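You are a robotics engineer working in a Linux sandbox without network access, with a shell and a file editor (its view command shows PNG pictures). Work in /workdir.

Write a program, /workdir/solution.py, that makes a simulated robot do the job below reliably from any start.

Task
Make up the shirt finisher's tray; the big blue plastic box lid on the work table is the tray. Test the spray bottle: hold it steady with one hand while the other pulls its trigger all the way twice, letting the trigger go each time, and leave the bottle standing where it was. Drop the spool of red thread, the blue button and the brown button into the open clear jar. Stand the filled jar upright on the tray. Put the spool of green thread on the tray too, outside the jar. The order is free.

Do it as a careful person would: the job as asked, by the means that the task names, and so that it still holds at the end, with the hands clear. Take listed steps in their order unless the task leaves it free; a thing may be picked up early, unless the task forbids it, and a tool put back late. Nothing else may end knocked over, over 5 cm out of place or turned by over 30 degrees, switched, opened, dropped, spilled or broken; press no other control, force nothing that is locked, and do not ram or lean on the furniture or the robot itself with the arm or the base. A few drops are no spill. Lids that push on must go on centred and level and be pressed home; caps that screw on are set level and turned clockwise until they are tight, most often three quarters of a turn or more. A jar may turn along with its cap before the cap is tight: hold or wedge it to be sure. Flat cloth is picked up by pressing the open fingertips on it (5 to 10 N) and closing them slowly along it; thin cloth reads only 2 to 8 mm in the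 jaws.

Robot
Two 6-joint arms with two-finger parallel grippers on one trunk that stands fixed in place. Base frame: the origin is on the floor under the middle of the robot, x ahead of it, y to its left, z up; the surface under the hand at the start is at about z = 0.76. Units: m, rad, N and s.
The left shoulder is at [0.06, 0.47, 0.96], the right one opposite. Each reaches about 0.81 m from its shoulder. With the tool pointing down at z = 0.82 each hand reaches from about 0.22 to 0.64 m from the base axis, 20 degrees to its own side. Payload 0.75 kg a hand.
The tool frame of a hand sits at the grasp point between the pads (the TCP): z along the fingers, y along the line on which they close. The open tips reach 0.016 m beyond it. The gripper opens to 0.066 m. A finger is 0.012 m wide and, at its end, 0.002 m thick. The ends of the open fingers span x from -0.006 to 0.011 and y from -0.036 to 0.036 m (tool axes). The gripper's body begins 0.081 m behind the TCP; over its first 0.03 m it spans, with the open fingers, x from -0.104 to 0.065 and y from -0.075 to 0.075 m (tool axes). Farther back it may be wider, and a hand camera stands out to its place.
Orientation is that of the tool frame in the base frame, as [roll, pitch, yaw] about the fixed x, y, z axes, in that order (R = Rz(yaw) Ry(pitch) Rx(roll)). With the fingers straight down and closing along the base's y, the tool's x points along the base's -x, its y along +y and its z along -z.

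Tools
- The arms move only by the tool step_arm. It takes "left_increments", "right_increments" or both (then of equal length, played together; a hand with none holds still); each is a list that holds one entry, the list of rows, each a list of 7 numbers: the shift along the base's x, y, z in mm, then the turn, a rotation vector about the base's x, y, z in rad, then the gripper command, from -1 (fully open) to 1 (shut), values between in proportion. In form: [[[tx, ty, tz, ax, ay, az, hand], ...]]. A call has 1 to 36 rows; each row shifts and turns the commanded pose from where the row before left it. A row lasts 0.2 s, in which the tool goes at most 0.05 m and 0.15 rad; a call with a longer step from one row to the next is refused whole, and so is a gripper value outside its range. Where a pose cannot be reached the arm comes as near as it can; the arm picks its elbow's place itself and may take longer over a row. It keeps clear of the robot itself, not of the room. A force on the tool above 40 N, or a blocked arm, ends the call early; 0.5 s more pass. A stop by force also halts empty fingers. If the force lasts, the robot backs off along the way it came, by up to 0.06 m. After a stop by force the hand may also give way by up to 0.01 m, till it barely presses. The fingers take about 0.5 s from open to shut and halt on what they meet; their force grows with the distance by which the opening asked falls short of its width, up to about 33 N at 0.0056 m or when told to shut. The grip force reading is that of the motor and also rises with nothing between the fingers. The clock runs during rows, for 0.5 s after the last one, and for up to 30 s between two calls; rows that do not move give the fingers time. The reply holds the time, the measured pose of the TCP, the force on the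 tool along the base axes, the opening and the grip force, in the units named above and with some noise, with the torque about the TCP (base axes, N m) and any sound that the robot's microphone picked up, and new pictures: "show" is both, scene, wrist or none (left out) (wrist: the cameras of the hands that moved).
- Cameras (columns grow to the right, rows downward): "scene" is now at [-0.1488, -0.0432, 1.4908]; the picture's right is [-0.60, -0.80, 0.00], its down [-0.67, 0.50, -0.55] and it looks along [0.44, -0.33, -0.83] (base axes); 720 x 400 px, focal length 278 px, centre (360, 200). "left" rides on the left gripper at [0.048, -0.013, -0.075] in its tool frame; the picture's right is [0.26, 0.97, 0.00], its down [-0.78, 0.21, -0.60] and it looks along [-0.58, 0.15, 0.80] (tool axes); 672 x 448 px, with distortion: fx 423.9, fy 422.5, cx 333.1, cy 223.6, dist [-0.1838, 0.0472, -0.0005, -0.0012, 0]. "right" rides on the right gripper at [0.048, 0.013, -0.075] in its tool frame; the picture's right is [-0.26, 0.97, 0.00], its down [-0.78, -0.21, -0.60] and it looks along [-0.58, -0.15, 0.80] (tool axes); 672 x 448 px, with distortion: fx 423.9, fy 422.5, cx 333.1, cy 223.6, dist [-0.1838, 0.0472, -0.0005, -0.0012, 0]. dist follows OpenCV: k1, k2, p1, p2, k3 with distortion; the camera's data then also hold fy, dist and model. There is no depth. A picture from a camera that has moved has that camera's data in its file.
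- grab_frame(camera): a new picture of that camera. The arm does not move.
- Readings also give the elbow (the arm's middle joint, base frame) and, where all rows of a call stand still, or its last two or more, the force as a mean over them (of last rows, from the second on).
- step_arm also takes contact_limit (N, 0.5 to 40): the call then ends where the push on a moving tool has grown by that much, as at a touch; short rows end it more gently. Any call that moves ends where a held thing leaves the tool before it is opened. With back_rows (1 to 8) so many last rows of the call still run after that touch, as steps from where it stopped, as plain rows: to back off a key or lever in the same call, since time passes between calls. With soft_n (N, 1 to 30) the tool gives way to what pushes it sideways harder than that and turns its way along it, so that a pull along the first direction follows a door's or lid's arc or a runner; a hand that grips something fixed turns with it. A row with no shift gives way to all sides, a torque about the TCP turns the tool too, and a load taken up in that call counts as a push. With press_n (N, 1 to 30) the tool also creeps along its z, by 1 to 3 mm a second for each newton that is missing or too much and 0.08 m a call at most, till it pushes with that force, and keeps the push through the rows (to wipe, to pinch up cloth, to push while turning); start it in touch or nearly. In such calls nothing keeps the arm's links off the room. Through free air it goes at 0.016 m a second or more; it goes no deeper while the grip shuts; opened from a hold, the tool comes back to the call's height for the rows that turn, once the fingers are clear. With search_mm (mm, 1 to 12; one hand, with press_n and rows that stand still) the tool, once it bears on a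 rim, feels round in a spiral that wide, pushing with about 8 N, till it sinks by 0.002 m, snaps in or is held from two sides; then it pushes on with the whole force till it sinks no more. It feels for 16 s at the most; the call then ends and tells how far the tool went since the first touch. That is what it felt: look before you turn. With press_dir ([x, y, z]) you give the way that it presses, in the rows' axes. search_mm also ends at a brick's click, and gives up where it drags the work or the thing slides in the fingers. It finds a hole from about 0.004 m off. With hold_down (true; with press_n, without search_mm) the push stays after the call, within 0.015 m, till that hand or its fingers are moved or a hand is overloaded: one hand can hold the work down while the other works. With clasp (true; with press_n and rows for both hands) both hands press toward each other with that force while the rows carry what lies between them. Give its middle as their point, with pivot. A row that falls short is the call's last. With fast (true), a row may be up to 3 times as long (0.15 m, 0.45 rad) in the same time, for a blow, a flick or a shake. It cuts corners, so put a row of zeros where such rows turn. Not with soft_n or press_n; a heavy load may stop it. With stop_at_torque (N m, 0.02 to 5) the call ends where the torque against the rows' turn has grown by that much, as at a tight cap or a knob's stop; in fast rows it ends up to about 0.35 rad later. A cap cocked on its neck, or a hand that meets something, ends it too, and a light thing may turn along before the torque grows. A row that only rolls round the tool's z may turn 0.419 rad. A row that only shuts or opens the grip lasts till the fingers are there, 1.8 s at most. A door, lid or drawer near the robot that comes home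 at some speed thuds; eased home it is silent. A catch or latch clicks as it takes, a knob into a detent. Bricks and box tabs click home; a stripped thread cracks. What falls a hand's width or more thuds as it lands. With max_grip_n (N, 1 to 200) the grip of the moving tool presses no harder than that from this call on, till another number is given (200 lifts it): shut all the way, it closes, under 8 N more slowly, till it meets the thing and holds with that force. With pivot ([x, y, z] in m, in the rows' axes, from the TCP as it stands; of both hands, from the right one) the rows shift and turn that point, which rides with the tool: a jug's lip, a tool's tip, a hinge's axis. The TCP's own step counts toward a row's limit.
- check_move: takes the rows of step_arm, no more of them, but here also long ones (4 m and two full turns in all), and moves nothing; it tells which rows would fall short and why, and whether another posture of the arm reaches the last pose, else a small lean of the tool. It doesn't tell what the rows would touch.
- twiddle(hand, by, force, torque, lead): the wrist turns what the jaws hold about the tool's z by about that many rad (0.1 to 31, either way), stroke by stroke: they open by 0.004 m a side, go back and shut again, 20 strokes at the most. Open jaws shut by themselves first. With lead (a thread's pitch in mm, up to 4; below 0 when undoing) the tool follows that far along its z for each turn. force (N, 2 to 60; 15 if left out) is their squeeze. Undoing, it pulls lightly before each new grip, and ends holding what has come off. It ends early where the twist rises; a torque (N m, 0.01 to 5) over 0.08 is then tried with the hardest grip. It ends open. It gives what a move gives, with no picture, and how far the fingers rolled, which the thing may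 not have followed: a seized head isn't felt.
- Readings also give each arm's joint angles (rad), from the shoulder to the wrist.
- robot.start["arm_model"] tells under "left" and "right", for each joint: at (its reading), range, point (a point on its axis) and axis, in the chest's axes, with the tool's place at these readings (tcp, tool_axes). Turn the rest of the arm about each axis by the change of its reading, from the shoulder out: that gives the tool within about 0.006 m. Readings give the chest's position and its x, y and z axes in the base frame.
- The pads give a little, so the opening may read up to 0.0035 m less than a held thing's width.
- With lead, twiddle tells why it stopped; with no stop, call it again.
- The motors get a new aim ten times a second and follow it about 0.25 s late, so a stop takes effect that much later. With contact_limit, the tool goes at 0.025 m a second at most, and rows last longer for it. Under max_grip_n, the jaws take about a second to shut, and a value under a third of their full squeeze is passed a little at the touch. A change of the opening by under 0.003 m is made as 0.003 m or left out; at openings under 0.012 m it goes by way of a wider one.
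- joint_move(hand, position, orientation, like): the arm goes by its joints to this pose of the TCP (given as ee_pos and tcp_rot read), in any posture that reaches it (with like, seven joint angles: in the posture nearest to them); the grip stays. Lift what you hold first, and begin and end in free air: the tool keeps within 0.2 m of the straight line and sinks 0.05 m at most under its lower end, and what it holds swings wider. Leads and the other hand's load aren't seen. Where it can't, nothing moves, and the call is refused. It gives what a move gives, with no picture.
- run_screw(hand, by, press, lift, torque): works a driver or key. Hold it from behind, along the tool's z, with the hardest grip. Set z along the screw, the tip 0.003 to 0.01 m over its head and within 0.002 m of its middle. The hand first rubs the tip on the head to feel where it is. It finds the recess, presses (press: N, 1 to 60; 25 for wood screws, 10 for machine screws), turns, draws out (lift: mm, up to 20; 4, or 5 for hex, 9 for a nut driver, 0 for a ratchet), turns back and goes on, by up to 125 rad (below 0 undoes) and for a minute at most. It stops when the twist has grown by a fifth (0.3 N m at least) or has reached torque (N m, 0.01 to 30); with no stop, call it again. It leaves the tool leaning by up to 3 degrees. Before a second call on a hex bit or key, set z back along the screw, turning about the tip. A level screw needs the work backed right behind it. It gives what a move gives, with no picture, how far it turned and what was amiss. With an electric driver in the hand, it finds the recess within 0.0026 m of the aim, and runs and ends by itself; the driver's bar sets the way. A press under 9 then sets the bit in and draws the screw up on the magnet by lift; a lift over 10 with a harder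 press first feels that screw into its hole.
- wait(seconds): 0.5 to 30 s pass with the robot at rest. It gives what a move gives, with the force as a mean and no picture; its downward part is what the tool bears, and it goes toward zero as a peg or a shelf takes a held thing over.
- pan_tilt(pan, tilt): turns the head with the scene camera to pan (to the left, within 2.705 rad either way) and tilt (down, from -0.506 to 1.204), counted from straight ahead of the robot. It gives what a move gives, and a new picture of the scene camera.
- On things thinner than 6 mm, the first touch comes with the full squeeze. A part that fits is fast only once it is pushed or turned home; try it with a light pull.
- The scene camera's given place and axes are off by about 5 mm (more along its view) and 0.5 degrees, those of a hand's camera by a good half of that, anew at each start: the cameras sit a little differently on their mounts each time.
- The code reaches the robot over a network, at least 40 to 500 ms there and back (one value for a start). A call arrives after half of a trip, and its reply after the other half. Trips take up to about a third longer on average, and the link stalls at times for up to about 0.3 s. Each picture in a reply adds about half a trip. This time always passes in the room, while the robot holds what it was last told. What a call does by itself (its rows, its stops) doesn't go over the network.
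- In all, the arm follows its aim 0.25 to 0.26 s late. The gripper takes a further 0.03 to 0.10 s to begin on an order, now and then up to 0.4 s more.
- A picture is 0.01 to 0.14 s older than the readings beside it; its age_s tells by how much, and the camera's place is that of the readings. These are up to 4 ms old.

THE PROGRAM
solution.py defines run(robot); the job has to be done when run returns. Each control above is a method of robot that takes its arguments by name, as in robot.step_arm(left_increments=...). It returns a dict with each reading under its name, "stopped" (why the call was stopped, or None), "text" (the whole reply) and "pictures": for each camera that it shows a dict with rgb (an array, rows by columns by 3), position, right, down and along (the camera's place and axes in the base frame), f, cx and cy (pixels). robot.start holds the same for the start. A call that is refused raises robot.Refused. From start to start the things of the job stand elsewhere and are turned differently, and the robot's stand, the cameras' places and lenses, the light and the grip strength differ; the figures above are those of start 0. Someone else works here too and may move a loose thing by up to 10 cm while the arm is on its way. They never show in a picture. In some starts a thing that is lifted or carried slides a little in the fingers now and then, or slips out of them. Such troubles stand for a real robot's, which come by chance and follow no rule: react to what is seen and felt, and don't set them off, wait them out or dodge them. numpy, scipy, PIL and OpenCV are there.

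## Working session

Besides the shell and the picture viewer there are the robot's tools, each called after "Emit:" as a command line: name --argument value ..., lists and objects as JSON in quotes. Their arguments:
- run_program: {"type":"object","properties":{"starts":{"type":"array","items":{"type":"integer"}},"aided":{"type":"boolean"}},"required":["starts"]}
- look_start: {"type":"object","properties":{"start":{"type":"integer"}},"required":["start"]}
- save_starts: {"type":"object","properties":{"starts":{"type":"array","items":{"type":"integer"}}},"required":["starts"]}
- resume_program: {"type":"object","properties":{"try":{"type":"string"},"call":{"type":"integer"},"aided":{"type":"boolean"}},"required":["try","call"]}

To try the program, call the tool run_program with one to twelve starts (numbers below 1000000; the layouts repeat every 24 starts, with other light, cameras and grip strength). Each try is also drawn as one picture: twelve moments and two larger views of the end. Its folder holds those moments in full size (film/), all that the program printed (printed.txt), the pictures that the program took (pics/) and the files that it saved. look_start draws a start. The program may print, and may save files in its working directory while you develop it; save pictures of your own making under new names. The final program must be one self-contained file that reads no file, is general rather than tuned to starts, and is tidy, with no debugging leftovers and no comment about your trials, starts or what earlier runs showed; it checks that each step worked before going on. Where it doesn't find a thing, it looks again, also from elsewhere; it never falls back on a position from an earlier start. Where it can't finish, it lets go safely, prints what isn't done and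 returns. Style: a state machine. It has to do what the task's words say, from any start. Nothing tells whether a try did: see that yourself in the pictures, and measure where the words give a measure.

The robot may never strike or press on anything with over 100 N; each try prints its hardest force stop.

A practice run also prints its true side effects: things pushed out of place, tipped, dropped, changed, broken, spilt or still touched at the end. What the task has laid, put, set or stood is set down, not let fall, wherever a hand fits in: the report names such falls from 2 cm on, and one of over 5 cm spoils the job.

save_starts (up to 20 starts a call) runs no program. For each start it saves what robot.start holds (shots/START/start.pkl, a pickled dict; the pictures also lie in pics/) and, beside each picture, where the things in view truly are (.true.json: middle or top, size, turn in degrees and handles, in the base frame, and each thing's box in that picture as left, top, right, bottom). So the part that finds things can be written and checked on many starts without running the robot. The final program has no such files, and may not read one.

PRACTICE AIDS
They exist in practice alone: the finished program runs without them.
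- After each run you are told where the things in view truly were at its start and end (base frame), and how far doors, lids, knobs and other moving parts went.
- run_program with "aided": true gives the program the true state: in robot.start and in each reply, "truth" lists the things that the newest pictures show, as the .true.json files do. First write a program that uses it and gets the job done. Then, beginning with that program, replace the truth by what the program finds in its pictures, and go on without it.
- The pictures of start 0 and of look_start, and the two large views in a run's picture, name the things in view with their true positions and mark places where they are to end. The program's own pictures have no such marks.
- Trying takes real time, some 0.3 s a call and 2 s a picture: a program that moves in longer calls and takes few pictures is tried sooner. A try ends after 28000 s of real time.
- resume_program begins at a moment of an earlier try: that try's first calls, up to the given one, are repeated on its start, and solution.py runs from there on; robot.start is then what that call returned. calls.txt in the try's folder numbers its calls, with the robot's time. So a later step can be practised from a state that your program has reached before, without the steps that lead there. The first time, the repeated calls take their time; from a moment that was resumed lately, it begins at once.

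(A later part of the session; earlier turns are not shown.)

```bash
cd /workdir && cat dev/p/5_plan.py
```

```text
# ---------------------------------------------------------------- planning moves

MARGIN = 0.025                          # kept between the arms and everything else on their way
JOINT_WEIGHTS = np.array([1, 1, 0.8, 0.35, 0.4, 0.25])
PARKED = {side: np.array([-0.1 * mirror, -0.55, 1.85, 0, 1.55, 0]) for side, mirror in MIRROR.items()}
WORK_LOW, WORK_HIGH = np.array([0.21, -0.62]), np.array([0.72, 0.16])     # where things are looked for
LAUNDRY_FROM_TRAY = 0.29                # this far left of the tray's middle the free part of the table ends


class Planner:
    """Moves the arms round what is known to stand on the table."""

    def __init__(self, robot):
        self.arms = [Arm(robot, "right"), Arm(robot, "left")]
        self.arms[0].partner, self.arms[1].partner = self.arms[::-1]
        self.things = {}
        self.random = np.random.default_rng(0)

    def obstacles(self):
        """Blocks by name. Until the things are known, the whole table counts as taken."""
        blocks = {"table": [block((0, 0), (0, TABLE), (2, 2))],
                  "robot": [block((-0.2, 0), (0, 0.835), (0.378, 0.7)), block((-0.25, 0), (0, 1.6), (0.3, 0.2))]
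                  + [block(shoulder, (0, 1.02), corner=0.075) for shoulder in SHOULDER.values()]}
        if not all(name in self.things for name in ("bottle", "jar", "tray")):
            blocks["unknown"] = [block((1.2, 0), (0, 1.015), (1, 2))]
            return blocks
        edge = max(thing.place[1] + thing.reach for thing in self.things.values()) + 0.05
        blocks["laundry"] = [block((1.2, edge + 1), (0, 0.83), (1, 1)), block((1.2, edge + 1.22), (0, 0.94), (1, 1))]
        carried = [arm.carried for arm in self.arms]
        blocks.update({name: thing.blocks() for name, thing in self.things.items() if thing not in carried})
        if "bottle" in blocks:
            blocks["trigger"] = [blocks["bottle"].pop()]
        return blocks

    def clearance(self, arm, q, gap=None, load=None, touching=(), partner=None):
        """Least distance of the arm from all obstacles; its fingers and load may meet those in touching."""
        gap, load = arm.gap if gap is None else gap, arm.load if load is None else load
        blocks = self.obstacles()
        other = arm_spheres(arm.partner.side, *(partner or (arm.partner.q, arm.partner.gap)))
        centres, radii = arm_spheres(arm.side, np.reshape(q, (-1, 6)), gap, load)
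        near = np.linalg.norm(np.clip(other[0], centres.min((0, 1)), centres.max((0, 1))) - other[0], axis=1) < 0.16
        blocks["partner"] = [block(c, (c[2], c[2]), skin=r) for c, r in zip(other[0][near], other[1][near])]
        front = len(load) + 2 * len(FINGER)
        everything = sum(blocks.values(), [])
        untouched = sum((some for name, some in blocks.items() if name not in touching), [])
        least = [np.minimum((distances(part[:, :front], untouched) - radii[:front]).min(1),
                            (distances(part[:, front:], everything) - radii[front:]).min(1))
                 for part in np.array_split(centres, 1 + len(centres) // 300)]
        return np.concatenate(least).reshape(np.shape(q)[:-1])

    def find_route(self, arm, ends, tolls, joints, weights, samples, touching=()):
        """A route from the first of the ends to one of the others, by way of sampled states, and that goal's
        number. joints turns states into joint angles."""
        end_room = self.clearance(arm, joints(ends), touching=touching) - 0.002

        def roomy(states):
            q = joints(states)
            good = reachable(q)
            needed = np.minimum(MARGIN, (end_room + 0.04 * cdist(states * weights, ends * weights)).min(1))
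            if good.any():
                good[good] = self.clearance(arm, q[good], touching=touching) >= needed[good]
            return good

        def passable(a, b):
            states = between(a, b, 2 + np.linalg.norm((b - a) * weights) / 0.025)
            return np.abs(np.diff(joints(states), axis=0)).max() < 0.3 and roomy(states).all()

        for states in itertools.chain([ends[:0]], samples):
            nodes = np.vstack([ends, states[roomy(states)][:450]])
            route = shortest_route(nodes, tolls, weights, passable)
            if route:
                return nodes[route], route[-1] - 1
        raise Failure(f"no free route for the {arm.side} arm")

    def travel(self, arm, goal):
        """Takes the arm through free air to these joint angles."""
        def samples():
            for count, spread in ((200, 0.3), (900, 0.5), (900, 0.9)):
                along = arm.q + self.random.uniform(-0.3, 1.3, (count, 1)).clip(0, 1) * (goal - arm.q)
                scatter = (self.random.normal(size=(count, 6)) - [0, 1, 0, 0, 0, 0]) * self.random.uniform(0, spread, (count, 1))
                states = np.clip(along + scatter, JOINT_LOW, JOINT_HIGH)
                yield states[np.abs(states[:, 4]) > STRAIGHT_WRIST]

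        arm.relax()
        route, _ = self.find_route(arm, np.array([arm.q, goal]), [0.0], lambda q: q, JOINT_WEIGHTS, samples())
        for q in route[1:]:
            arm.swing(q)

    def carry(self, arm, tcps, axes, tolls, tilt):
        """Takes what the arm holds, as low as possible, to above one of these poses, and returns its number.
        Only a spool may lean on the way."""
        def joints(states):
            return arm.solve(states[:, :3], pointing(states[:, 3], states[:, 4]))

        def samples():
            for rise, lean in ((0, 0), (0, 0.7), (0.04, 0.7), (0.1, 0.7), (0.16, 0.7), (0.24, 0.7)):
                spread = [0.13, 0.13, 0, 0.9, lean * (arm.carried.kind == "spool")]
                some = ends[self.random.integers(1, len(ends), 2500)]
                along = ends[0] + self.random.uniform(-0.2, 1.2, (2500, 1)).clip(0, 1) * (some - ends[0])
                scatter = self.random.normal(size=(2500, 5)) * self.random.uniform(0, 1, (2500, 1)) * spread
                up = np.array([0, 0, rise, 0, 0])
                yield np.vstack([ends + share * up for share in (0.3, 0.6, 1) if rise] + [along + scatter + up])

        arm.relax()
        position, now = forward(arm.side, arm.target)
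        start = np.r_[position, yaw_of(now), tilt]
        goals = np.tile(start, (len(tcps), 1))
        goals[:, :2], goals[:, 3] = tcps[:, :2], yaw_of(axes)
        usable = np.flatnonzero(reachable(joints(goals)))
        if not len(usable):
            raise Failure("there is no place to set it down")
        ends = np.vstack([start, goals[usable]])
        swings = np.linspace(arm.target, joints(ends[1:]), 12)      # which way round the joints can turn the tool
        ends[1:, 3] = np.unwrap(yaw_of(forward(arm.side, swings)[1]), axis=0)[-1]
        route, goal = self.find_route(arm, ends, tolls[usable], joints, np.array([2, 2, 4, 0.2, 0.4]), samples(),
                                      ("table",) if arm.carried.kind == "bottle" else ("table", "tray"))
        for a, b in zip(route, route[1:]):
            count = 2 + max(np.linalg.norm(b[:3] - a[:3]) / 0.014, np.linalg.norm(b[3:] - a[3:]) / 0.06)
            arm.follow(joints(a + eased(count)[:, None] * (b - a)))
        return usable[goal]

    def park(self, arm):
        if np.abs(arm.q - PARKED[arm.side]).max() > 0.1:
            self.travel(arm, PARKED[arm.side])

    @staticmethod
    def effort(arm, q):
        """How far the arm is from these postures."""
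        return np.linalg.norm(np.nan_to_num(q - arm.q) * JOINT_WEIGHTS, axis=-1)

    def rate(self, arm, tcp, axes, offsets, bend, gap, touching, partner=None):
        """For tool poses that each come with a chain of offsets: the joint angles, and how well they serve."""
        q = inverse(arm.side, np.array([tcp + offset for offset in offsets]), axes, bend)
        good = reachable(q).all(0) & (np.abs(np.diff(np.nan_to_num(q), axis=0)).max((0, 2)) < 0.7)
        merit = np.full(len(good), -np.inf)
        if good.any():
            some = q[:, good]
            partner = partner or (PARKED[arm.partner.side], FULL_GAP)
            room = self.clearance(arm, some, gap, NO_LOAD, touching, partner).min(0)
            strain = (3 * np.maximum(0.6 - np.abs(some[..., 4]), 0) + 3 * np.maximum(0.9 - some[..., 2], 0)
                      + 2 * np.maximum(np.abs(some[..., [3, 5]]) - 2.4, 0).sum(-1) + 0.1 * np.abs(some[..., 3])).max(0)
            merit[good] = np.where(room > 0.004, 14 * np.sqrt(np.clip(room, 0, 0.022)) - strain, -np.inf)
        return q, merit

    def vantages(self, arm, spot, distance, slant, partner=None, count=1500):
        """Free postures from which the camera sees the spot above the fingers."""
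        lean, side, yaw = self.random.uniform([slant[0], -np.pi, -np.pi], [slant[1], np.pi, np.pi], (count, 3)).T
        sight = arm.mount[1] @ rays(CENTRE - [0, 125])
        upright = Rotation.align_vectors([-UP], [sight])[0].as_matrix()
        axes = spin(2, side) @ spin(1, lean) @ spin(2, yaw) @ upright
        cameras = spot - self.random.uniform(*distance, (count, 1)) * (axes @ sight)
        q = inverse(arm.side, cameras - axes @ arm.mount[0], axes, 1)
        q = q[reachable(q) & (np.abs(q[:, 0]) < 1.6) & (q[:, 1] > -0.7) & (np.abs(q[:, 3]) < 1.4) & (q[:, 4] > 0.45)]
        return q[self.clearance(arm, q, partner=partner) > MARGIN + 0.005] if len(q) else q

    def survey(self, arm, spots, earlier=()):
        """One picture of each spot, in postures that differ as much as possible."""
        self.park(arm.partner)
        chosen = []
        taken = [view.reading for view in earlier if view.arm is arm] or [arm.q]
        weights = np.array([2, 2, 2, 1, 1.5, 0.5])
        for spot in spots:
            q = self.vantages(arm, np.r_[spot, TABLE + 0.04], (0.32, 0.46), (0.3, 0.7))
            if len(q):
                chosen.append(q[cdist(q * weights, np.array(taken + chosen) * weights).min(1).argmax()])
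        views = []
        while chosen:
            self.travel(arm, chosen.pop(self.effort(arm, np.array(chosen)).argmin()))
            views.append(arm.photograph())
        return views

    def others(self, name):
        """The things that stand on the table or on the tray, but for the one of this name."""
        carried = [arm.carried for arm in self.arms]
        return [thing for thing in self.things.values() if thing.name not in (name, "tray") and thing not in carried]

    def screened(self, thing, cameras):
        """Whether other things stand between this one and cameras at these places."""
        middle = thing.place + thing.height / 2 * UP
        screens = sum((other.blocks() for other in self.others(thing.name) if other.kind != "button"), [block((0, 0), (0, 0))])
        return distances(middle + np.linspace(0, 1, 24)[:, None] * (cameras[:, None] - middle), screens).min(1) < 0.01

    def look(self, things, earlier, distance=(0.3, 0.45), slant=(0.2, 0.7)):
        """A picture that shows as many of the things as possible, from elsewhere than the earlier ones."""
        marks = np.array([[thing.place, thing.place + thing.height * UP] for thing in things])
        middle = marks.mean((0, 1))
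        best = -np.inf, None, None
        for arm in self.arms:
            partner = PARKED[arm.partner.side], FULL_GAP
            q = np.vstack([self.vantages(arm, spot, distance, slant, partner, 700)
                           for spot in (middle, marks[0].mean(0))])
            if not len(q):
                continue
            tcp, axes = forward(arm.side, q)
            cameras = tcp + axes @ arm.mount[0]
            pixels = project(marks.reshape(1, -1, 3), cameras[:, None], axes @ arm.mount[1])
            window = cv2.erode(hand_window(arm.frame, arm.mount, arm.gap, NO_LOAD), np.ones((45, 45)), borderValue=0)
            shown = sample(window, pixels).reshape(len(q), -1, 2).min(2)
            merit = sum(shown[:, k] * np.where(self.screened(thing, cameras), 0.4, 1) for k, thing in enumerate(things))
            merit -= 0.35 * (self.effort(arm, q) + self.effort(arm.partner, partner[0]))
            if earlier:
                merit += 5 * np.minimum(cdist(cameras, [view.position for view in earlier]).min(1), 0.15)
            if merit.max() > best[0]:
                best = merit.max(), arm, q[merit.argmax()]
        _, arm, q = best
        if arm is None:
            raise Failure("no place to look from")
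        self.park(arm.partner)
        self.travel(arm, q)
        return arm.photograph()
```

```bash
cd /workdir && sed -n 1,330p dev/p/6_job.py
```

```text
# ---------------------------------------------------------------- the job

FILLING = ("blue button", "brown button", "red spool")
GUARD = 22.0                            # an unexpected touch of this force ends a move near things
RETREAT = 0.07
CARRY_HEIGHT = 0.045
YAWS = np.arange(-12, 12) * np.pi / 12
# The trigger is squeezed toward the collar behind it: the height at which the collar is met, its radius,
# the openings that go with a pulled trigger, the distances at which the hand stops to look on its way in,
# and the rolls of the hand that are tried.
PINCH_HEIGHT, COLLAR_RADIUS, PULLED_GAPS = 0.2015, 0.018, (0.042, 0.054)
PINCH_STOPS, PINCH_ROLLS = (0.09, 0.04), (0.2, 0.15, 0.26)

# How high a thing is gripped, how far the fingertips go past that, the opening on the way in, the force,
# the openings of a good grip, the distances at which the hand stops to look on its way in, how much higher
# it comes in, and how much it matters that the fingers point straight down.
Grip = collections.namedtuple("Grip", "height depth opening force widths stops hover lean_cost")
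GRIPS = {"button": Grip(0.0, 0.0, 0.040, 12, (0.016, 0.025), (0.07, 0.028), 0.006, 1.2),
         "spool": Grip(0.030, 0.011, 0.052, 15, (0.019, 0.031), (0.07, 0.028), 0.0, 0.7),
         "jar": Grip(0.119, 0.010, FULL_GAP, 28, (0.039, 0.051), (0.07, 0.028), 0.0, 0.7),
         "bottle": Grip(0.197, 0.010, 0.060, 30, (0.029, 0.040), (0.11, 0.06), 0.0, 0.7)}
SHOULDER_GRIP = Grip(0.158, 0.011, FULL_GAP, 26, (0.052, 0.064), (0.12, 0.05), 0.016, 0.0)


def pinch_pose(bottle, axes, gap, roll=0.0):
    """The pose in which a hand that is open by gap has one pad at the back of the collar and the other before
    the trigger. The hand is rolled from the level axes so that the pad at the trigger is the lower one."""
    front = np.sign(axes[..., 1] @ heading(bottle.yaw))[..., None]
    back = bottle.place + PINCH_HEIGHT * UP - COLLAR_RADIUS * front * axes[..., 1]
    axes = axes @ spin(2, roll * front[..., 0] * np.sign(axes[..., 2, 0]))
    return back + gap / 2 * front * axes[..., 1] - axes @ (TIP - [0, 0, 0.008]), axes


class Hold:
    """A way for an arm to hold a thing, with the fingers leaning by tilt toward yaw. point is the spot
    of the tool that meets the thing's axis, height above its foot."""

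    def __init__(self, thing, grip, arm, tilt):
        self.thing, self.grip, self.arm, self.tilt = thing, grip, arm, tilt
        self.height, depth = (SPOOL_RADIUS, 0.009) if thing.lying else self.grip[:2]
        self.point = TIP - [0, 0, depth]
        if thing.kind == "button":
            share = 0.6 * np.clip(tilt / 0.5, -1, 1)
            self.point = TIP + [share * TIP_HALF_WIDTH, 0, 0]
            self.height = TIP_HALF_WIDTH * abs(np.sin(tilt)) * (1 - abs(share))
        self.yaw = self.standoff = self.lifted = None

    def tcp(self, foot, axes):
        return foot + self.height * UP - axes @ self.point

    def firm(self):
        return self.grip.widths[0] < self.arm.gap < self.grip.widths[1]

    def in_hand(self):
        """The thing where the hand has it, if that is level."""
        position, axes = self.arm.pose
        turn = rotation_vector(axes @ pointing(self.yaw, self.tilt).T)[2]
        return self.thing.moved(position + axes @ self.point - self.height * UP - self.thing.place, turn)


class Job(Planner):
    """The state machine. Each state does one step and returns the state that follows."""

    def __init__(self, robot):
        super().__init__(robot)
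        self.in_jar, self.set_on_tray, self.pulls, self.weak_pulls = set(), set(), 0, 0
        self.bottle_home = None             # how the bottle stood before a hand first took it
        self.step, self.hold, self.spots, self.returning = None, None, None, False
        self.setbacks = collections.Counter()

    def run(self):
        state = self.explore
        while state:
            try:
                state = state()
            except Failure as failure:
                print(f"{self.step or 'looking'}: {failure}")
                self.setbacks[self.step] += 1
                state = self.recover if sum(self.setbacks.values()) < 40 else self.give_up

    # ------------------------------------------------------------ knowing where the things are

    def confirm(self, name, view, span=0.007):
        """Updates a thing's place from a picture. Tells whether it is there; None if the picture leaves that open."""
        thing, others = self.things[name], self.others(name)
        share = in_sight(thing, view, others)
        if share < 0.3:
            return None
        sight = thing.place + thing.height / 2 * UP - view.position
        steep = -unit(sight)[2] > 0.55
        found = refine(thing, [view], span, others, LEVEL if steep else np.array([UP, unit(np.cross(UP, sight))]))
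        found.place[2] = thing.place[2]
        trace("confirm", self, name, view, share, found)
        near = np.linalg.norm(sight) < 0.25
        if convincing(found) or found.edge > (0.55 if near and name == "jar" else 0.8 if near else 1.15):
            if share > 0.45:
                self.things[name] = found
            return True
        return False if share > (0.75 if name == "jar" else 0.45) and found.edge < 0.55 else None

    def watch(self, view, names):
        """Fails if the picture shows that one of these things has left its place."""
        for name in names:
            if self.confirm(name, view, 0.009) is False:
                raise Failure(f"the {name} is no longer where it was")

    def seek(self, name, views, around=None):
        """Searches the pictures for a thing: all over the free part of the table, or only around a place."""
        low, high = WORK_LOW, WORK_HIGH
        if name != "tray" and "tray" in self.things:
            high = np.minimum(high, [np.inf, self.things["tray"].place[1] + LAUNDRY_FROM_TRAY])
        if around is not None:
            low, high = np.maximum(low, around[:2] - 0.16), np.minimum(high, around[:2] + 0.16)
        found = search(name, views, low, high, self.things)
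        if found:
            self.things[name] = found
        trace("seek", self, name, found)
        return found is not None

    def seen_in_jar(self, name, views):
        """Looks into the jar for a thing, from two sides if need be; the pictures are added to views."""
        jar, tray = self.things["jar"], {"tray": self.things["tray"]}
        for _ in range(2):
            views.append(self.look([jar], views, (0.21, 0.27), (0.12, 0.22)))
            found = search(name, views[-1:], jar.place[:2] - 0.03, jar.place[:2] + 0.03, tray)
            trace("seek", self, name, found)
            if found and np.linalg.norm((found.place - jar.place)[:2]) < jar.reach:
                return True
        return False

    def review(self, names):
        """Looks until each of these things has been seen: where it was, in the jar or elsewhere on the table."""
        wanted, views = [name for name in names if name in self.things], []
        while wanted and len(views) < 5:
            views.append(self.look([self.things[name] for name in wanted], views))
            for name in list(wanted):
                if self.confirm(name, views[-1]) or len(views) > 1 and self.seek(name, views, self.things[name].place):
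                    wanted.remove(name)
        wanted += [name for name in names if name not in self.things]
        for name in list(wanted) if {"jar", "tray"}.isdisjoint(wanted) else []:
            if name in FILLING and self.seen_in_jar(name, views):
                self.in_jar.add(name)
                self.things.pop(name, None)
                wanted.remove(name)
        if wanted:
            views += self.survey(self.arms[0], [(x, y) for x in (0.3, 0.52) for y in (-0.48, -0.25, -0.02)], views)
            for name in wanted:
                if not self.seek(name, views):
                    self.things.pop(name, None)

    def on_tray(self, name):
        return (name in self.set_on_tray and name in self.things and "tray" in self.things
                and tray_overhang(self.things["tray"], self.things[name].place) < -0.008 - self.things[name].reach)

    def bottle_astray(self):
        home, bottle = self.bottle_home, self.things.get("bottle")
        return bool(home and (not bottle or np.linalg.norm(bottle.place - home.place) > 0.016
                              or np.cos(bottle.yaw - home.yaw) < np.cos(0.28)))

    def open_steps(self):
        steps = [name for name in FILLING if name not in self.in_jar]
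        steps += [name for name in ("jar", "green spool") if not self.on_tray(name)]
        return steps + ["spray test"] * (self.pulls < 2) + ["bottle"] * self.bottle_astray()

    # ------------------------------------------------------------ choosing grasps

    def over_jar(self, hold):
        """Poses that hold a thing in the jar's mouth: joint angles at the hover, TCPs, axes and merits."""
        if hold.thing.kind == "button":
            tilts, height = (-0.6, -0.3, 0, 0.3, 0.6), 0.008
        elif hold.thing.lying:
            tilts, height = [hold.tilt - np.copysign(np.pi / 2, hold.tilt)], 0.015
        else:
            tilts, height = [hold.tilt], hold.height - 0.01
        yaw, tilt, bend = combinations(YAWS, tilts, [1, -1])
        axes = pointing(yaw, tilt)
        tcp = self.things["jar"].place + (JAR_HEIGHT + height) * UP - axes @ hold.point
        q, merit = self.rate(hold.arm, tcp, axes, [0.04 * UP, 0 * UP], bend, hold.grip.opening, ("jar", hold.thing.name))
        return q[0], tcp, axes, merit - 0.3 * np.abs(tilt) - 2 * np.maximum(np.abs(tilt) - 0.9, 0)

    def over_spots(self, hold, bend, spots, yaws=YAWS):
        """Poses that stand a thing on one of the spots: joint angles above it, TCPs, axes and merits."""
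        which, yaw = combinations(np.arange(len(spots)), yaws)
        axes = pointing(yaw, hold.tilt)
        tcp = hold.tcp(spots[which], axes)
        offsets = [0.03 * UP, 0 * UP, -0.5 * RETREAT * axes[..., 2], -RETREAT * axes[..., 2]]
        q, merit = self.rate(hold.arm, tcp, axes, offsets, bend, hold.grip.opening, ("table", "tray", hold.thing.name))
        return q[0], tcp, axes, merit + self.appeal(hold, spots)[which]

    def appeal(self, hold, spots):
        """Near spots are better, and on the tray those toward its middle; the jar leaves the arm's own side free."""
        merit = -2 * np.linalg.norm(spots - hold.thing.place, axis=1)
        if spots[0, 2] > TABLE:
            merit -= 20 * np.maximum(np.linalg.norm(spots - self.things["tray"].place, axis=1) - 0.12, 0)
        return merit + 5 * MIRROR[hold.arm.side] * spots[:, 1] * (hold.thing.kind == "jar")

    def free_spots(self, spots, thing):
        blocks = sum((other.blocks() for other in self.others(thing.name)), [])
        return spots[distances(spots + 0.003 * UP, blocks) > thing.reach + 0.045]

    def tray_spots(self, thing):
        """Free places on the tray's floor, between its ribs."""
        tray = self.things["tray"]
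        x, y = TRAY_HALF - thing.reach - [0.04, 0.018]
        lanes = [lane for lane in (-0.14, -0.087, -0.029, 0.029, 0.087, 0.14) if abs(lane) < y]
        local = np.column_stack(combinations(np.linspace(-x, x, 4), lanes, TRAY_FLOOR))
        return self.free_spots(tray.place + local @ spin(2, tray.yaw).T, thing)

    def grasps(self, thing, grip, tilts, yaws):
        """For each arm, bend of its wrist and tilt: a Hold, the bend, and for all yaws the merits and the
        joint angles at the standoff and at the thing."""
        for arm, bend, tilt in itertools.product(self.arms, (1, -1), tilts):
            hold, axes = Hold(thing, grip, arm, tilt), pointing(yaws, tilt)
            offsets = [grip.hover * UP - share * grip.stops[0] * axes[..., 2] for share in (1, 0.6, 0.3, 0)]
            offsets += [0 * UP] + [0.035 * UP] * (grip is not SHOULDER_GRIP)
            touching = ("table", "tray", thing.name) if thing.place[2] > TABLE else ("table", thing.name)
            tcp = hold.tcp(thing.place, axes)
            q, merit = self.rate(arm, tcp, axes, offsets, bend, grip.opening, touching)
            if np.isfinite(merit).any():
                merit -= self.screened(thing, tcp + offsets[2] + axes @ arm.mount[0]) + 0.15 * self.effort(arm, q[0])
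                yield hold, bend, merit, q[0], q[4]

    def best_hold(self, thing, spots):
        """The grasp that serves best for taking the thing to one of the spots, or into the jar; or None."""
        if spots is not None and not len(spots):
            return None
        yaws = thing.yaw + np.array([0, np.pi]) if thing.lying or thing.kind == "bottle" else YAWS
        best, best_merit = None, -np.inf
        for hold, bend, merit, standoffs, _ in self.grasps(thing, GRIPS[thing.kind], np.radians(np.arange(-56, 57, 8)), yaws):
            merit -= 0.25 * (hold.arm.side == "left") + hold.grip.lean_cost * max(-hold.tilt, 1.8 * hold.tilt)
            if spots is None:
                merit += self.over_jar(hold)[-1].max()
            elif thing.kind == "bottle":
                merit += self.over_spots(hold, bend, spots, yaws)[-1].reshape(len(spots), -1).max(0)
            else:
                merit += self.over_spots(hold, bend, spots)[-1].max()
            merit += 0.15 * self.setbacks[self.step] * self.random.normal(size=len(merit))     # to vary what has failed
            k = merit.argmax()
            if merit[k] > best_merit:
                best, best_merit = hold, merit[k]
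                hold.yaw, hold.standoff = yaws[k], standoffs[k]
        trace("hold", self, best, best_merit)
        return best

    def pinch(self, arm, partner):
        """The best way for the arm to come at the trigger from one side: its merit and the joint angles at its standoff."""
        bottle = self.things["bottle"]
        side, skew, tilt, bend = combinations([-1, 1], np.radians([10, 20, 30]), np.radians([70, 80, 90, -70, -80, -90]), [1, -1])
        axes = pointing(bottle.yaw + side * (np.pi / 2 + skew) + np.pi * (tilt < 0), tilt)
        offsets = [-distance * axes[..., 2] for distance in (*PINCH_STOPS, 0)]
        q, merit = self.rate(arm, *pinch_pose(bottle, axes, FULL_GAP), offsets, bend, FULL_GAP, ("bottle", "trigger"), partner)
        merit = merit - 1.5 * np.abs(skew - np.radians(18)) - np.abs(np.abs(tilt) - np.pi / 2)
        return merit.max(), q[0, merit.argmax()]

    def spray_hold(self):
        """The best grasp of the bottle's shoulder that leaves the trigger to the other hand, or None."""
        bottle = self.things["bottle"]
        best, best_merit = None, -np.inf
        for hold, _, merit, standoffs, postures in self.grasps(bottle, SHOULDER_GRIP, np.radians([65, 75, 85]), YAWS):
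            merit += 0.15 * self.setbacks[self.step] * self.random.normal(size=len(merit)) + hold.tilt - np.pi / 2
            for k in np.flatnonzero(np.isfinite(merit)):
                total = merit[k] + self.pinch(hold.arm.partner, (postures[k], FULL_GAP))[0]
                if total > best_merit:
                    best, best_merit = hold, total
                    hold.yaw, hold.standoff = YAWS[k], standoffs[k]
        trace("hold", self, best, best_merit)
        return best

    def plan(self, step):
        """The grasp for a step, or None, and the spots on which the thing may then be set down."""
        if step == "spray test":
            return self.spray_hold(), None
        if step not in self.things:
            return None, None
        thing = self.things[step]
        spots = None if step in FILLING else self.bottle_home.place[None] if step == "bottle" else self.tray_spots(thing)
        return self.best_hold(thing, spots), spots

    def plan_room(self, step):
        """The same for moving the bottle to the nearest places on the table at which the step can be done."""
        bottle, blocks, serving = self.things["bottle"], self.obstacles(), []
        shifts = np.column_stack(combinations(np.arange(-0.12, 0.09, 0.04), np.arange(-0.2, 0.21, 0.04), 0.0))
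        spots = self.free_spots(bottle.place + shifts[np.argsort(np.linalg.norm(shifts, axis=1))], bottle)
        spots = spots[(distances(spots + 0.01 * UP, blocks["tray"] + blocks["laundry"]) > 0.048) & (spots[:, 0] > 0.27)]
        for spot in spots:
            self.things["bottle"] = Thing("bottle", spot, bottle.yaw)
            if len(serving) < 4 and self.plan(step)[0]:
                serving.append(spot)
        self.things["bottle"] = bottle
        return self.best_hold(bottle, np.array(serving)), np.array(serving)

    # ------------------------------------------------------------ handling things

    def guarded(self, arm, position, axes):
        """A slow straight move that ends at a touch on the way down. The joints' friction would feign one
        as they set off and on a level way; since it may do so elsewhere too, a repeated step bears more."""
        start, limit = forward(arm.side, arm.target)[0], min(GUARD + 6 * self.setbacks[self.step], 34)
        if axes[2, 2] > -0.5:
            arm.slide(position, axes, 0.005)
        elif arm.slide(start + 0.004 * unit(position - start)) or arm.slide(position, axes, 0.005, contact_limit=limit):
            raise Failure(f"the {arm.side} hand touched something on its way")

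    def grasp(self, hold):
        """Goes to the thing, stopping to look at it on the way, and shuts the fingers on it."""
        arm, name, stops = hold.arm, hold.thing.name, hold.grip.stops
        axes = pointing(hold.yaw, hold.tilt)
        hover = hold.grip.hover * UP
        self.park(arm.partner)
        arm.open(hold.grip.opening)
        self.travel(arm, hold.standoff)
        sighted = False
        for distance, nearer in zip(stops, stops[1:] + (0.0,)):
            view = arm.photograph()
            seen = self.confirm(name, view, 0.005 if sighted else 0.009)
            sighted = sighted or seen
            if seen is False:
                raise Failure("it is no longer where it was")
            if not sighted and (name in ("jar", "bottle") or not nearer):
                raise Failure("the hand's camera does not show it")
            self.watch(view, {"jar", "bottle"} - {name})
            hold.thing = self.things[name]
            tcp = hold.tcp(hold.thing.place, axes) + hover
            if np.linalg.norm(np.cross(tcp - arm.pose[0], axes[:, 2])) > 0.005:
                arm.slide(tcp - distance * axes[:, 2], axes)
            self.guarded(arm, tcp - nearer * axes[:, 2], axes)
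            arm.settle(0.002)
        if name == "bottle":
            self.bottle_home = self.bottle_home or hold.thing
        if hold.thing.kind == "button":
```

```bash
cd /workdir && sed -n 330,620p dev/p/6_job.py
```

```text
        if hold.thing.kind == "button":
            arm.touch_down()
        elif hover.any():
            arm.slide(tcp - hover, axes, 0.004)
            arm.settle()
            arm.slacken()
        trace("at", self, arm, tcp - hover)
        arm.shut(hold.grip.force)
        trace("shut", self, arm, tcp - hover)
        if not hold.firm():
            raise Failure(f"the fingers did not get hold of it (opening {arm.gap:.3f} m)")

    def check_hold(self, hold, view=None):
        """Makes sure by feel, and by a picture if one is given, that the thing still sits in the fingers as it should."""
        if not hold.firm():
            raise Failure("it has slipped out of the fingers")
        _, axes = hold.arm.pose
        if view and hold.thing.kind != "button" and abs(axes[2, 2] + np.cos(hold.tilt)) < 0.05:
            due, views = hold.in_hand(), [view.unmasked()]
            near = refine(due, views, 0.004)
            far = refine(near, views, 0.026, plane=np.array([UP, unit(np.cross(UP, axes[:, 1]))]))
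            trace("in hand", self, due, near)
            trace("in hand", self, due, far)
            if far.edge > max(near.edge + 0.25, 0.75) and np.linalg.norm(far.place - due.place) > 0.009:
                raise Failure("it has slid in the fingers")

    def let_go(self, arm):
        """Opens the fingers gently and draws them back; from the bottle's shoulder they rise first."""
        hold = self.hold
        arm.open(min(arm.gap + 0.022, FULL_GAP), 3)
        if hold and hold.arm is arm and hold.grip is SHOULDER_GRIP:
            position, axes = arm.pose
            arm.slide(np.r_[position[:2], hold.tcp(hold.thing.place, axes)[2] + hold.grip.hover], step=0.004)
            arm.settle()
        position, axes = forward(arm.side, arm.target)
        for length in (RETREAT, 0.6 * RETREAT, 0.3 * RETREAT):
            goal = position - length * axes[:, 2] + 0.004 * UP
            if reachable(arm.solve(between(position, goal, 8), axes)).all():
                arm.slide(goal)
                break

    def squeeze(self, arm, sprayer, axes):
        """Shuts the fingers on trigger and collar and opens them again, keeping the one at the collar in its place.
        Returns the smallest opening and a picture taken there."""
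        roll = PINCH_ROLLS[self.weak_pulls % len(PINCH_ROLLS)]

        def step(opening, gap, rows=1):
            arm.opening = opening
            with contextlib.suppress(Failure):      # a trigger that gives way is taken for a lost hold
                arm.follow([arm.solve(*pinch_pose(sprayer, axes, gap, roll))] * rows, max_grip_n=200)
            trace("pinch", self, arm, pinch_pose(sprayer, axes, arm.gap, roll))

        with contextlib.suppress(Failure):
            arm.slide(*pinch_pose(sprayer, axes, FULL_GAP, roll), 0.003)
            arm.settle(0.0025)
        for opening in np.arange(FULL_GAP, PULLED_GAPS[0] - 0.002, -0.005):
            step(opening, max(opening, arm.gap - 0.004, PULLED_GAPS[1]))
        step(0.03, PULLED_GAPS[1], 4)
        least, view = arm.gap, arm.photograph(mask_partner=False)
        for opening in np.linspace(least, FULL_GAP, 4)[1:]:
            step(opening, opening)
        return least, view

    # ------------------------------------------------------------ the states

    def explore(self):
        """Photographs the table with both hands, calibrates the arms and finds the things."""
        right, left = self.arms
        self.things = {}
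        views = self.survey(right, [(0.55, -0.35), (0.55, -0.08), (0.4, -0.2)])
        x, y = next(iter(colour_peaks("tray", views, WORK_LOW, WORK_HIGH, 1)), (0.6, -0.2, 0))[:2]
        views += self.survey(right, [(x, y)] + [(0.33, y + side) for side in (-0.17, -0.1, -0.04, 0.02, 0.08, 0.14)], views)
        views += self.survey(left, [(0.5, y + 0.1)] + [(0.35, y + side) for side in (-0.03, 0.03, 0.08, 0.12, 0.16, 0.2)])
        matches = match_features(views)
        if calibrate(self.arms, views, matches) < 120:
            raise Failure("the pictures do not agree")
        while sum(self.seek(name, views) for name in NAMES if name not in self.things):
            calibrate(self.arms, views, matches, landmarks(list(self.things.values()), views))
            self.things = {name: refine(thing, views, 0.008, self.others(name)) for name, thing in self.things.items()}
        trace("explored", self)
        return self.choose

    def choose(self):
        """Looks over the table and picks the next step that can be done."""
        self.step = self.hold = None
        self.review([name for name in NAMES if name not in self.in_jar])
        if "unknown" in self.obstacles():
            raise Failure("not found: " + ", ".join(name for name in NAMES if name not in {*self.things, *self.in_jar}))
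        steps = [step for step in self.open_steps() if self.setbacks[step] < 7]
        work = [step for step in steps if step != "bottle"]
        for self.step in work:
            self.hold, self.spots = self.plan(self.step)
            if self.hold:
                return self.steady_bottle if self.step == "spray test" else self.pick_up
        for self.step in steps:
            self.setbacks[self.step] += 1
            self.hold, self.spots = (self.plan_room if self.step in work else self.plan)(self.step)
            if self.hold:
                return self.pick_up
        self.step = None
        if steps:
            raise Failure("no way found to do: " + ", ".join(steps))
        return self.finish

    def pick_up(self):
        hold, arm = self.hold, self.hold.arm
        self.grasp(hold)
        position, axes = arm.pose
        arm.carried, self.returning = hold.thing, False
        arm.load = (np.vstack([corners[::4] for corners, _ in hold.thing.parts()]) - position) @ axes
        self.set_on_tray.discard(hold.thing.name)
        lifted = position + (0.015 if hold.thing.kind == "bottle" else CARRY_HEIGHT) * UP
        hold.lifted = arm.solve(lifted, axes)
        arm.slide(lifted, step=0.006)
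        self.check_hold(hold, None if hold.thing.kind == "button" else arm.photograph())
        return self.drop_in_jar if self.spots is None else self.set_down

    def drop_in_jar(self):
        hold, arm, name = self.hold, self.hold.arm, self.hold.thing.name
        q, tcp, axes, merit = self.over_jar(hold)
        best = (merit - 0.3 * self.effort(arm, q)).argmax()
        if not np.isfinite(merit[best]):
            raise Failure("the jar's mouth is out of reach")
        offset = tcp[best] - self.things["jar"].place
        self.travel(arm, q[best])
        view = arm.photograph()
        self.check_hold(hold, view)
        seen = self.confirm("jar", view, 0.005)
        if seen is None:
            asides = tcp[best] + 0.045 * UP + np.array([[0.045], [-0.045]]) * axes[best][:, 1]
            postures = arm.solve(asides, axes[best])
            room = np.where(reachable(postures), self.clearance(arm, np.nan_to_num(postures)), 0)
            if room.max() > 0.01:
                arm.slide(asides[room.argmax()], axes[best])
                seen = self.confirm("jar", arm.photograph(), 0.005)
                arm.slide(tcp[best] + 0.04 * UP, axes[best])
        if not seen:
            raise Failure("the jar is no longer where it was")
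        tcp = self.things["jar"].place + offset
        arm.slide(tcp + 0.02 * UP, axes[best], 0.005)
        arm.settle()
        self.guarded(arm, tcp, axes[best])
        arm.settle(0.002)
        self.check_hold(hold)
        trace("at", self, arm, tcp)
        del self.things[name]
        arm.open(arm.gap + 0.014, 3)
        arm.slide(tcp + 0.04 * UP)
        arm.open()
        return self.check_jar

    def check_jar(self):
        """Looks into the jar for what was dropped and, failing that, makes sure that it has not ended beside it."""
        name, jar, views = self.hold.thing.name, self.things["jar"], []
        self.in_jar.add(name)
        if not self.seen_in_jar(name, views):
            for _ in range(3):
                views.append(self.look([jar], views))
            if self.seek(name, views, jar.place):
                if np.linalg.norm((self.things[name].place - jar.place)[:2]) > jar.reach + 0.008:
                    self.in_jar.remove(name)
                    raise Failure("it has missed the jar")
                del self.things[name]
        return self.choose

    def set_down(self):
        hold, arm, name = self.hold, self.hold.arm, self.hold.thing.name
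        yaws = np.array([hold.yaw]) if name == "bottle" or self.returning else YAWS
        if name == "bottle":
            yaws += self.bottle_home.yaw - hold.thing.yaw
        q, tcp, axes, merit = self.over_spots(hold, np.sign(arm.q[4]), self.spots, yaws)
        merit = np.zeros(1) if self.returning else merit - 0.2 * self.effort(arm, q)
        some = np.argsort(-merit)[:min(40, np.isfinite(merit).sum())]
        best = some[self.carry(arm, tcp[some], axes[some], -merit[some], hold.tilt)]
        self.check_hold(hold)
        if not self.returning and name != "bottle":
            self.watch(arm.photograph(), ["tray"])
        arm.touch_down()
        trace("at", self, arm, tcp[best])
        self.check_hold(hold)
        self.things[name] = hold.in_hand()
        self.things[name].place[2] = self.spots[0, 2]
        self.let_go(arm)
        if self.spots[0, 2] > TABLE:
            self.set_on_tray.add(name)
        return self.choose

    def put_back(self):
        """Takes a thing back to where it was picked up."""
        self.returning = True
        if self.spots is None:
            self.travel(self.hold.arm, self.hold.lifted)
        self.spots = self.hold.thing.place[None]
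        return self.set_down

    def steady_bottle(self):
        """One hand takes hold of the bottle and the other comes up beside the trigger."""
        holder, arm = self.hold.arm, self.hold.arm.partner
        self.grasp(self.hold)
        merit, standoff = self.pinch(arm, (holder.q, holder.gap))
        if not np.isfinite(merit):
            raise Failure("the trigger is out of reach")
        arm.open()
        self.travel(arm, standoff)
        return self.pull_trigger

    def pull_trigger(self):
        """The free hand goes round trigger and collar, squeezes them, opens and draws back."""
        arm, bottle = self.hold.arm.partner, self.things["bottle"]
        standoff, axes = forward(arm.side, arm.target)
        sprayer, across = Sprayer(bottle.place, bottle.yaw), np.array([UP, axes[:, 1]])
        for distance in PINCH_STOPS[1:] + (0.0,):
            sprayer = refine(sprayer, [arm.photograph(mask_partner=False)], 0.008, plane=across)
            trace("in hand", self, bottle, sprayer)
            if not convincing(sprayer):
                raise Failure("the trigger is not where it should be")
            tcp = pinch_pose(sprayer, axes, FULL_GAP - 0.003)[0]
            if np.linalg.norm(np.cross(tcp - arm.pose[0], axes[:, 2])) > 0.002:
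                arm.slide(tcp + axes[:, 2] * ((arm.pose[0] - tcp) @ axes[:, 2]), axes)
                arm.settle()
            self.guarded(arm, tcp - distance * axes[:, 2], axes)
            arm.settle()
            trace("at", self, arm, tcp - distance * axes[:, 2])
        self.check_hold(self.hold)
        gap, view = self.squeeze(arm, sprayer, axes)
        steadied = self.hold.arm.gap > GRIPS["bottle"].widths[0]
        arm.slide(tcp, axes, 0.003)
        arm.settle()
        trace("pinch", self, arm, (tcp, axes))
        arm.slide(standoff, axes)
        trace("pinch", self, arm, (standoff, axes))
        if not steadied:
            raise Failure("the bottle has slipped out of the other hand")
        if not PULLED_GAPS[0] < gap < PULLED_GAPS[1]:
            raise Failure(f"the fingers did not bear on the trigger as they should (opening {gap:.3f} m)")
        pulled = fit_sprayer(refine(sprayer.moved(pull=TRIGGER_TRAVEL), [view], 0.008, plane=across), view)
        trace("pulled", self, pulled)
        self.things["bottle"] = bottle.moved(turn=pulled.yaw - bottle.yaw)
        if pulled.pull < 0.97 * TRIGGER_TRAVEL:
            self.weak_pulls += 1
            raise Failure(f"the trigger went only {np.degrees(pulled.pull):.0f} degrees")
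        self.pulls += 1
        return self.pull_trigger if self.pulls < 2 else self.leave_bottle

    def leave_bottle(self):
        self.park(self.hold.arm.partner)
        self.let_go(self.hold.arm)
        return self.choose

    def recover(self):
        """Puts back what a hand still holds, and draws the hands back from what they are near."""
        hold = self.hold
        if hold and hold.arm.carried:
            if hold.firm() and not self.returning:
                return self.put_back
            if hold.firm():
                hold.arm.touch_down()
            self.things[hold.thing.name] = hold.in_hand()
            self.things[hold.thing.name].place[2] = TABLE
            self.let_go(hold.arm)
        for arm in (hold.arm.partner, hold.arm) if hold else self.arms:
            if self.clearance(arm, arm.q) < 0.5 * MARGIN:
                self.let_go(arm)
            arm.open()
        if self.setbacks[None] > 3:
            return self.finish
        return self.choose if self.things else self.explore

    def finish(self):
        for arm in sorted(self.arms, key=lambda arm: arm.pose[0][2], reverse=True):
            self.park(arm)
        return self.report

    def give_up(self):
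        for arm in self.arms:
            with contextlib.suppress(Failure):
                if arm.carried:
                    arm.touch_down()
                self.let_go(arm)
        return self.report

    def report(self):
        print("Not done: " + ", ".join(self.open_steps()) if self.open_steps() else "The job is done.")


def run(robot):
    Job(robot).run()
```

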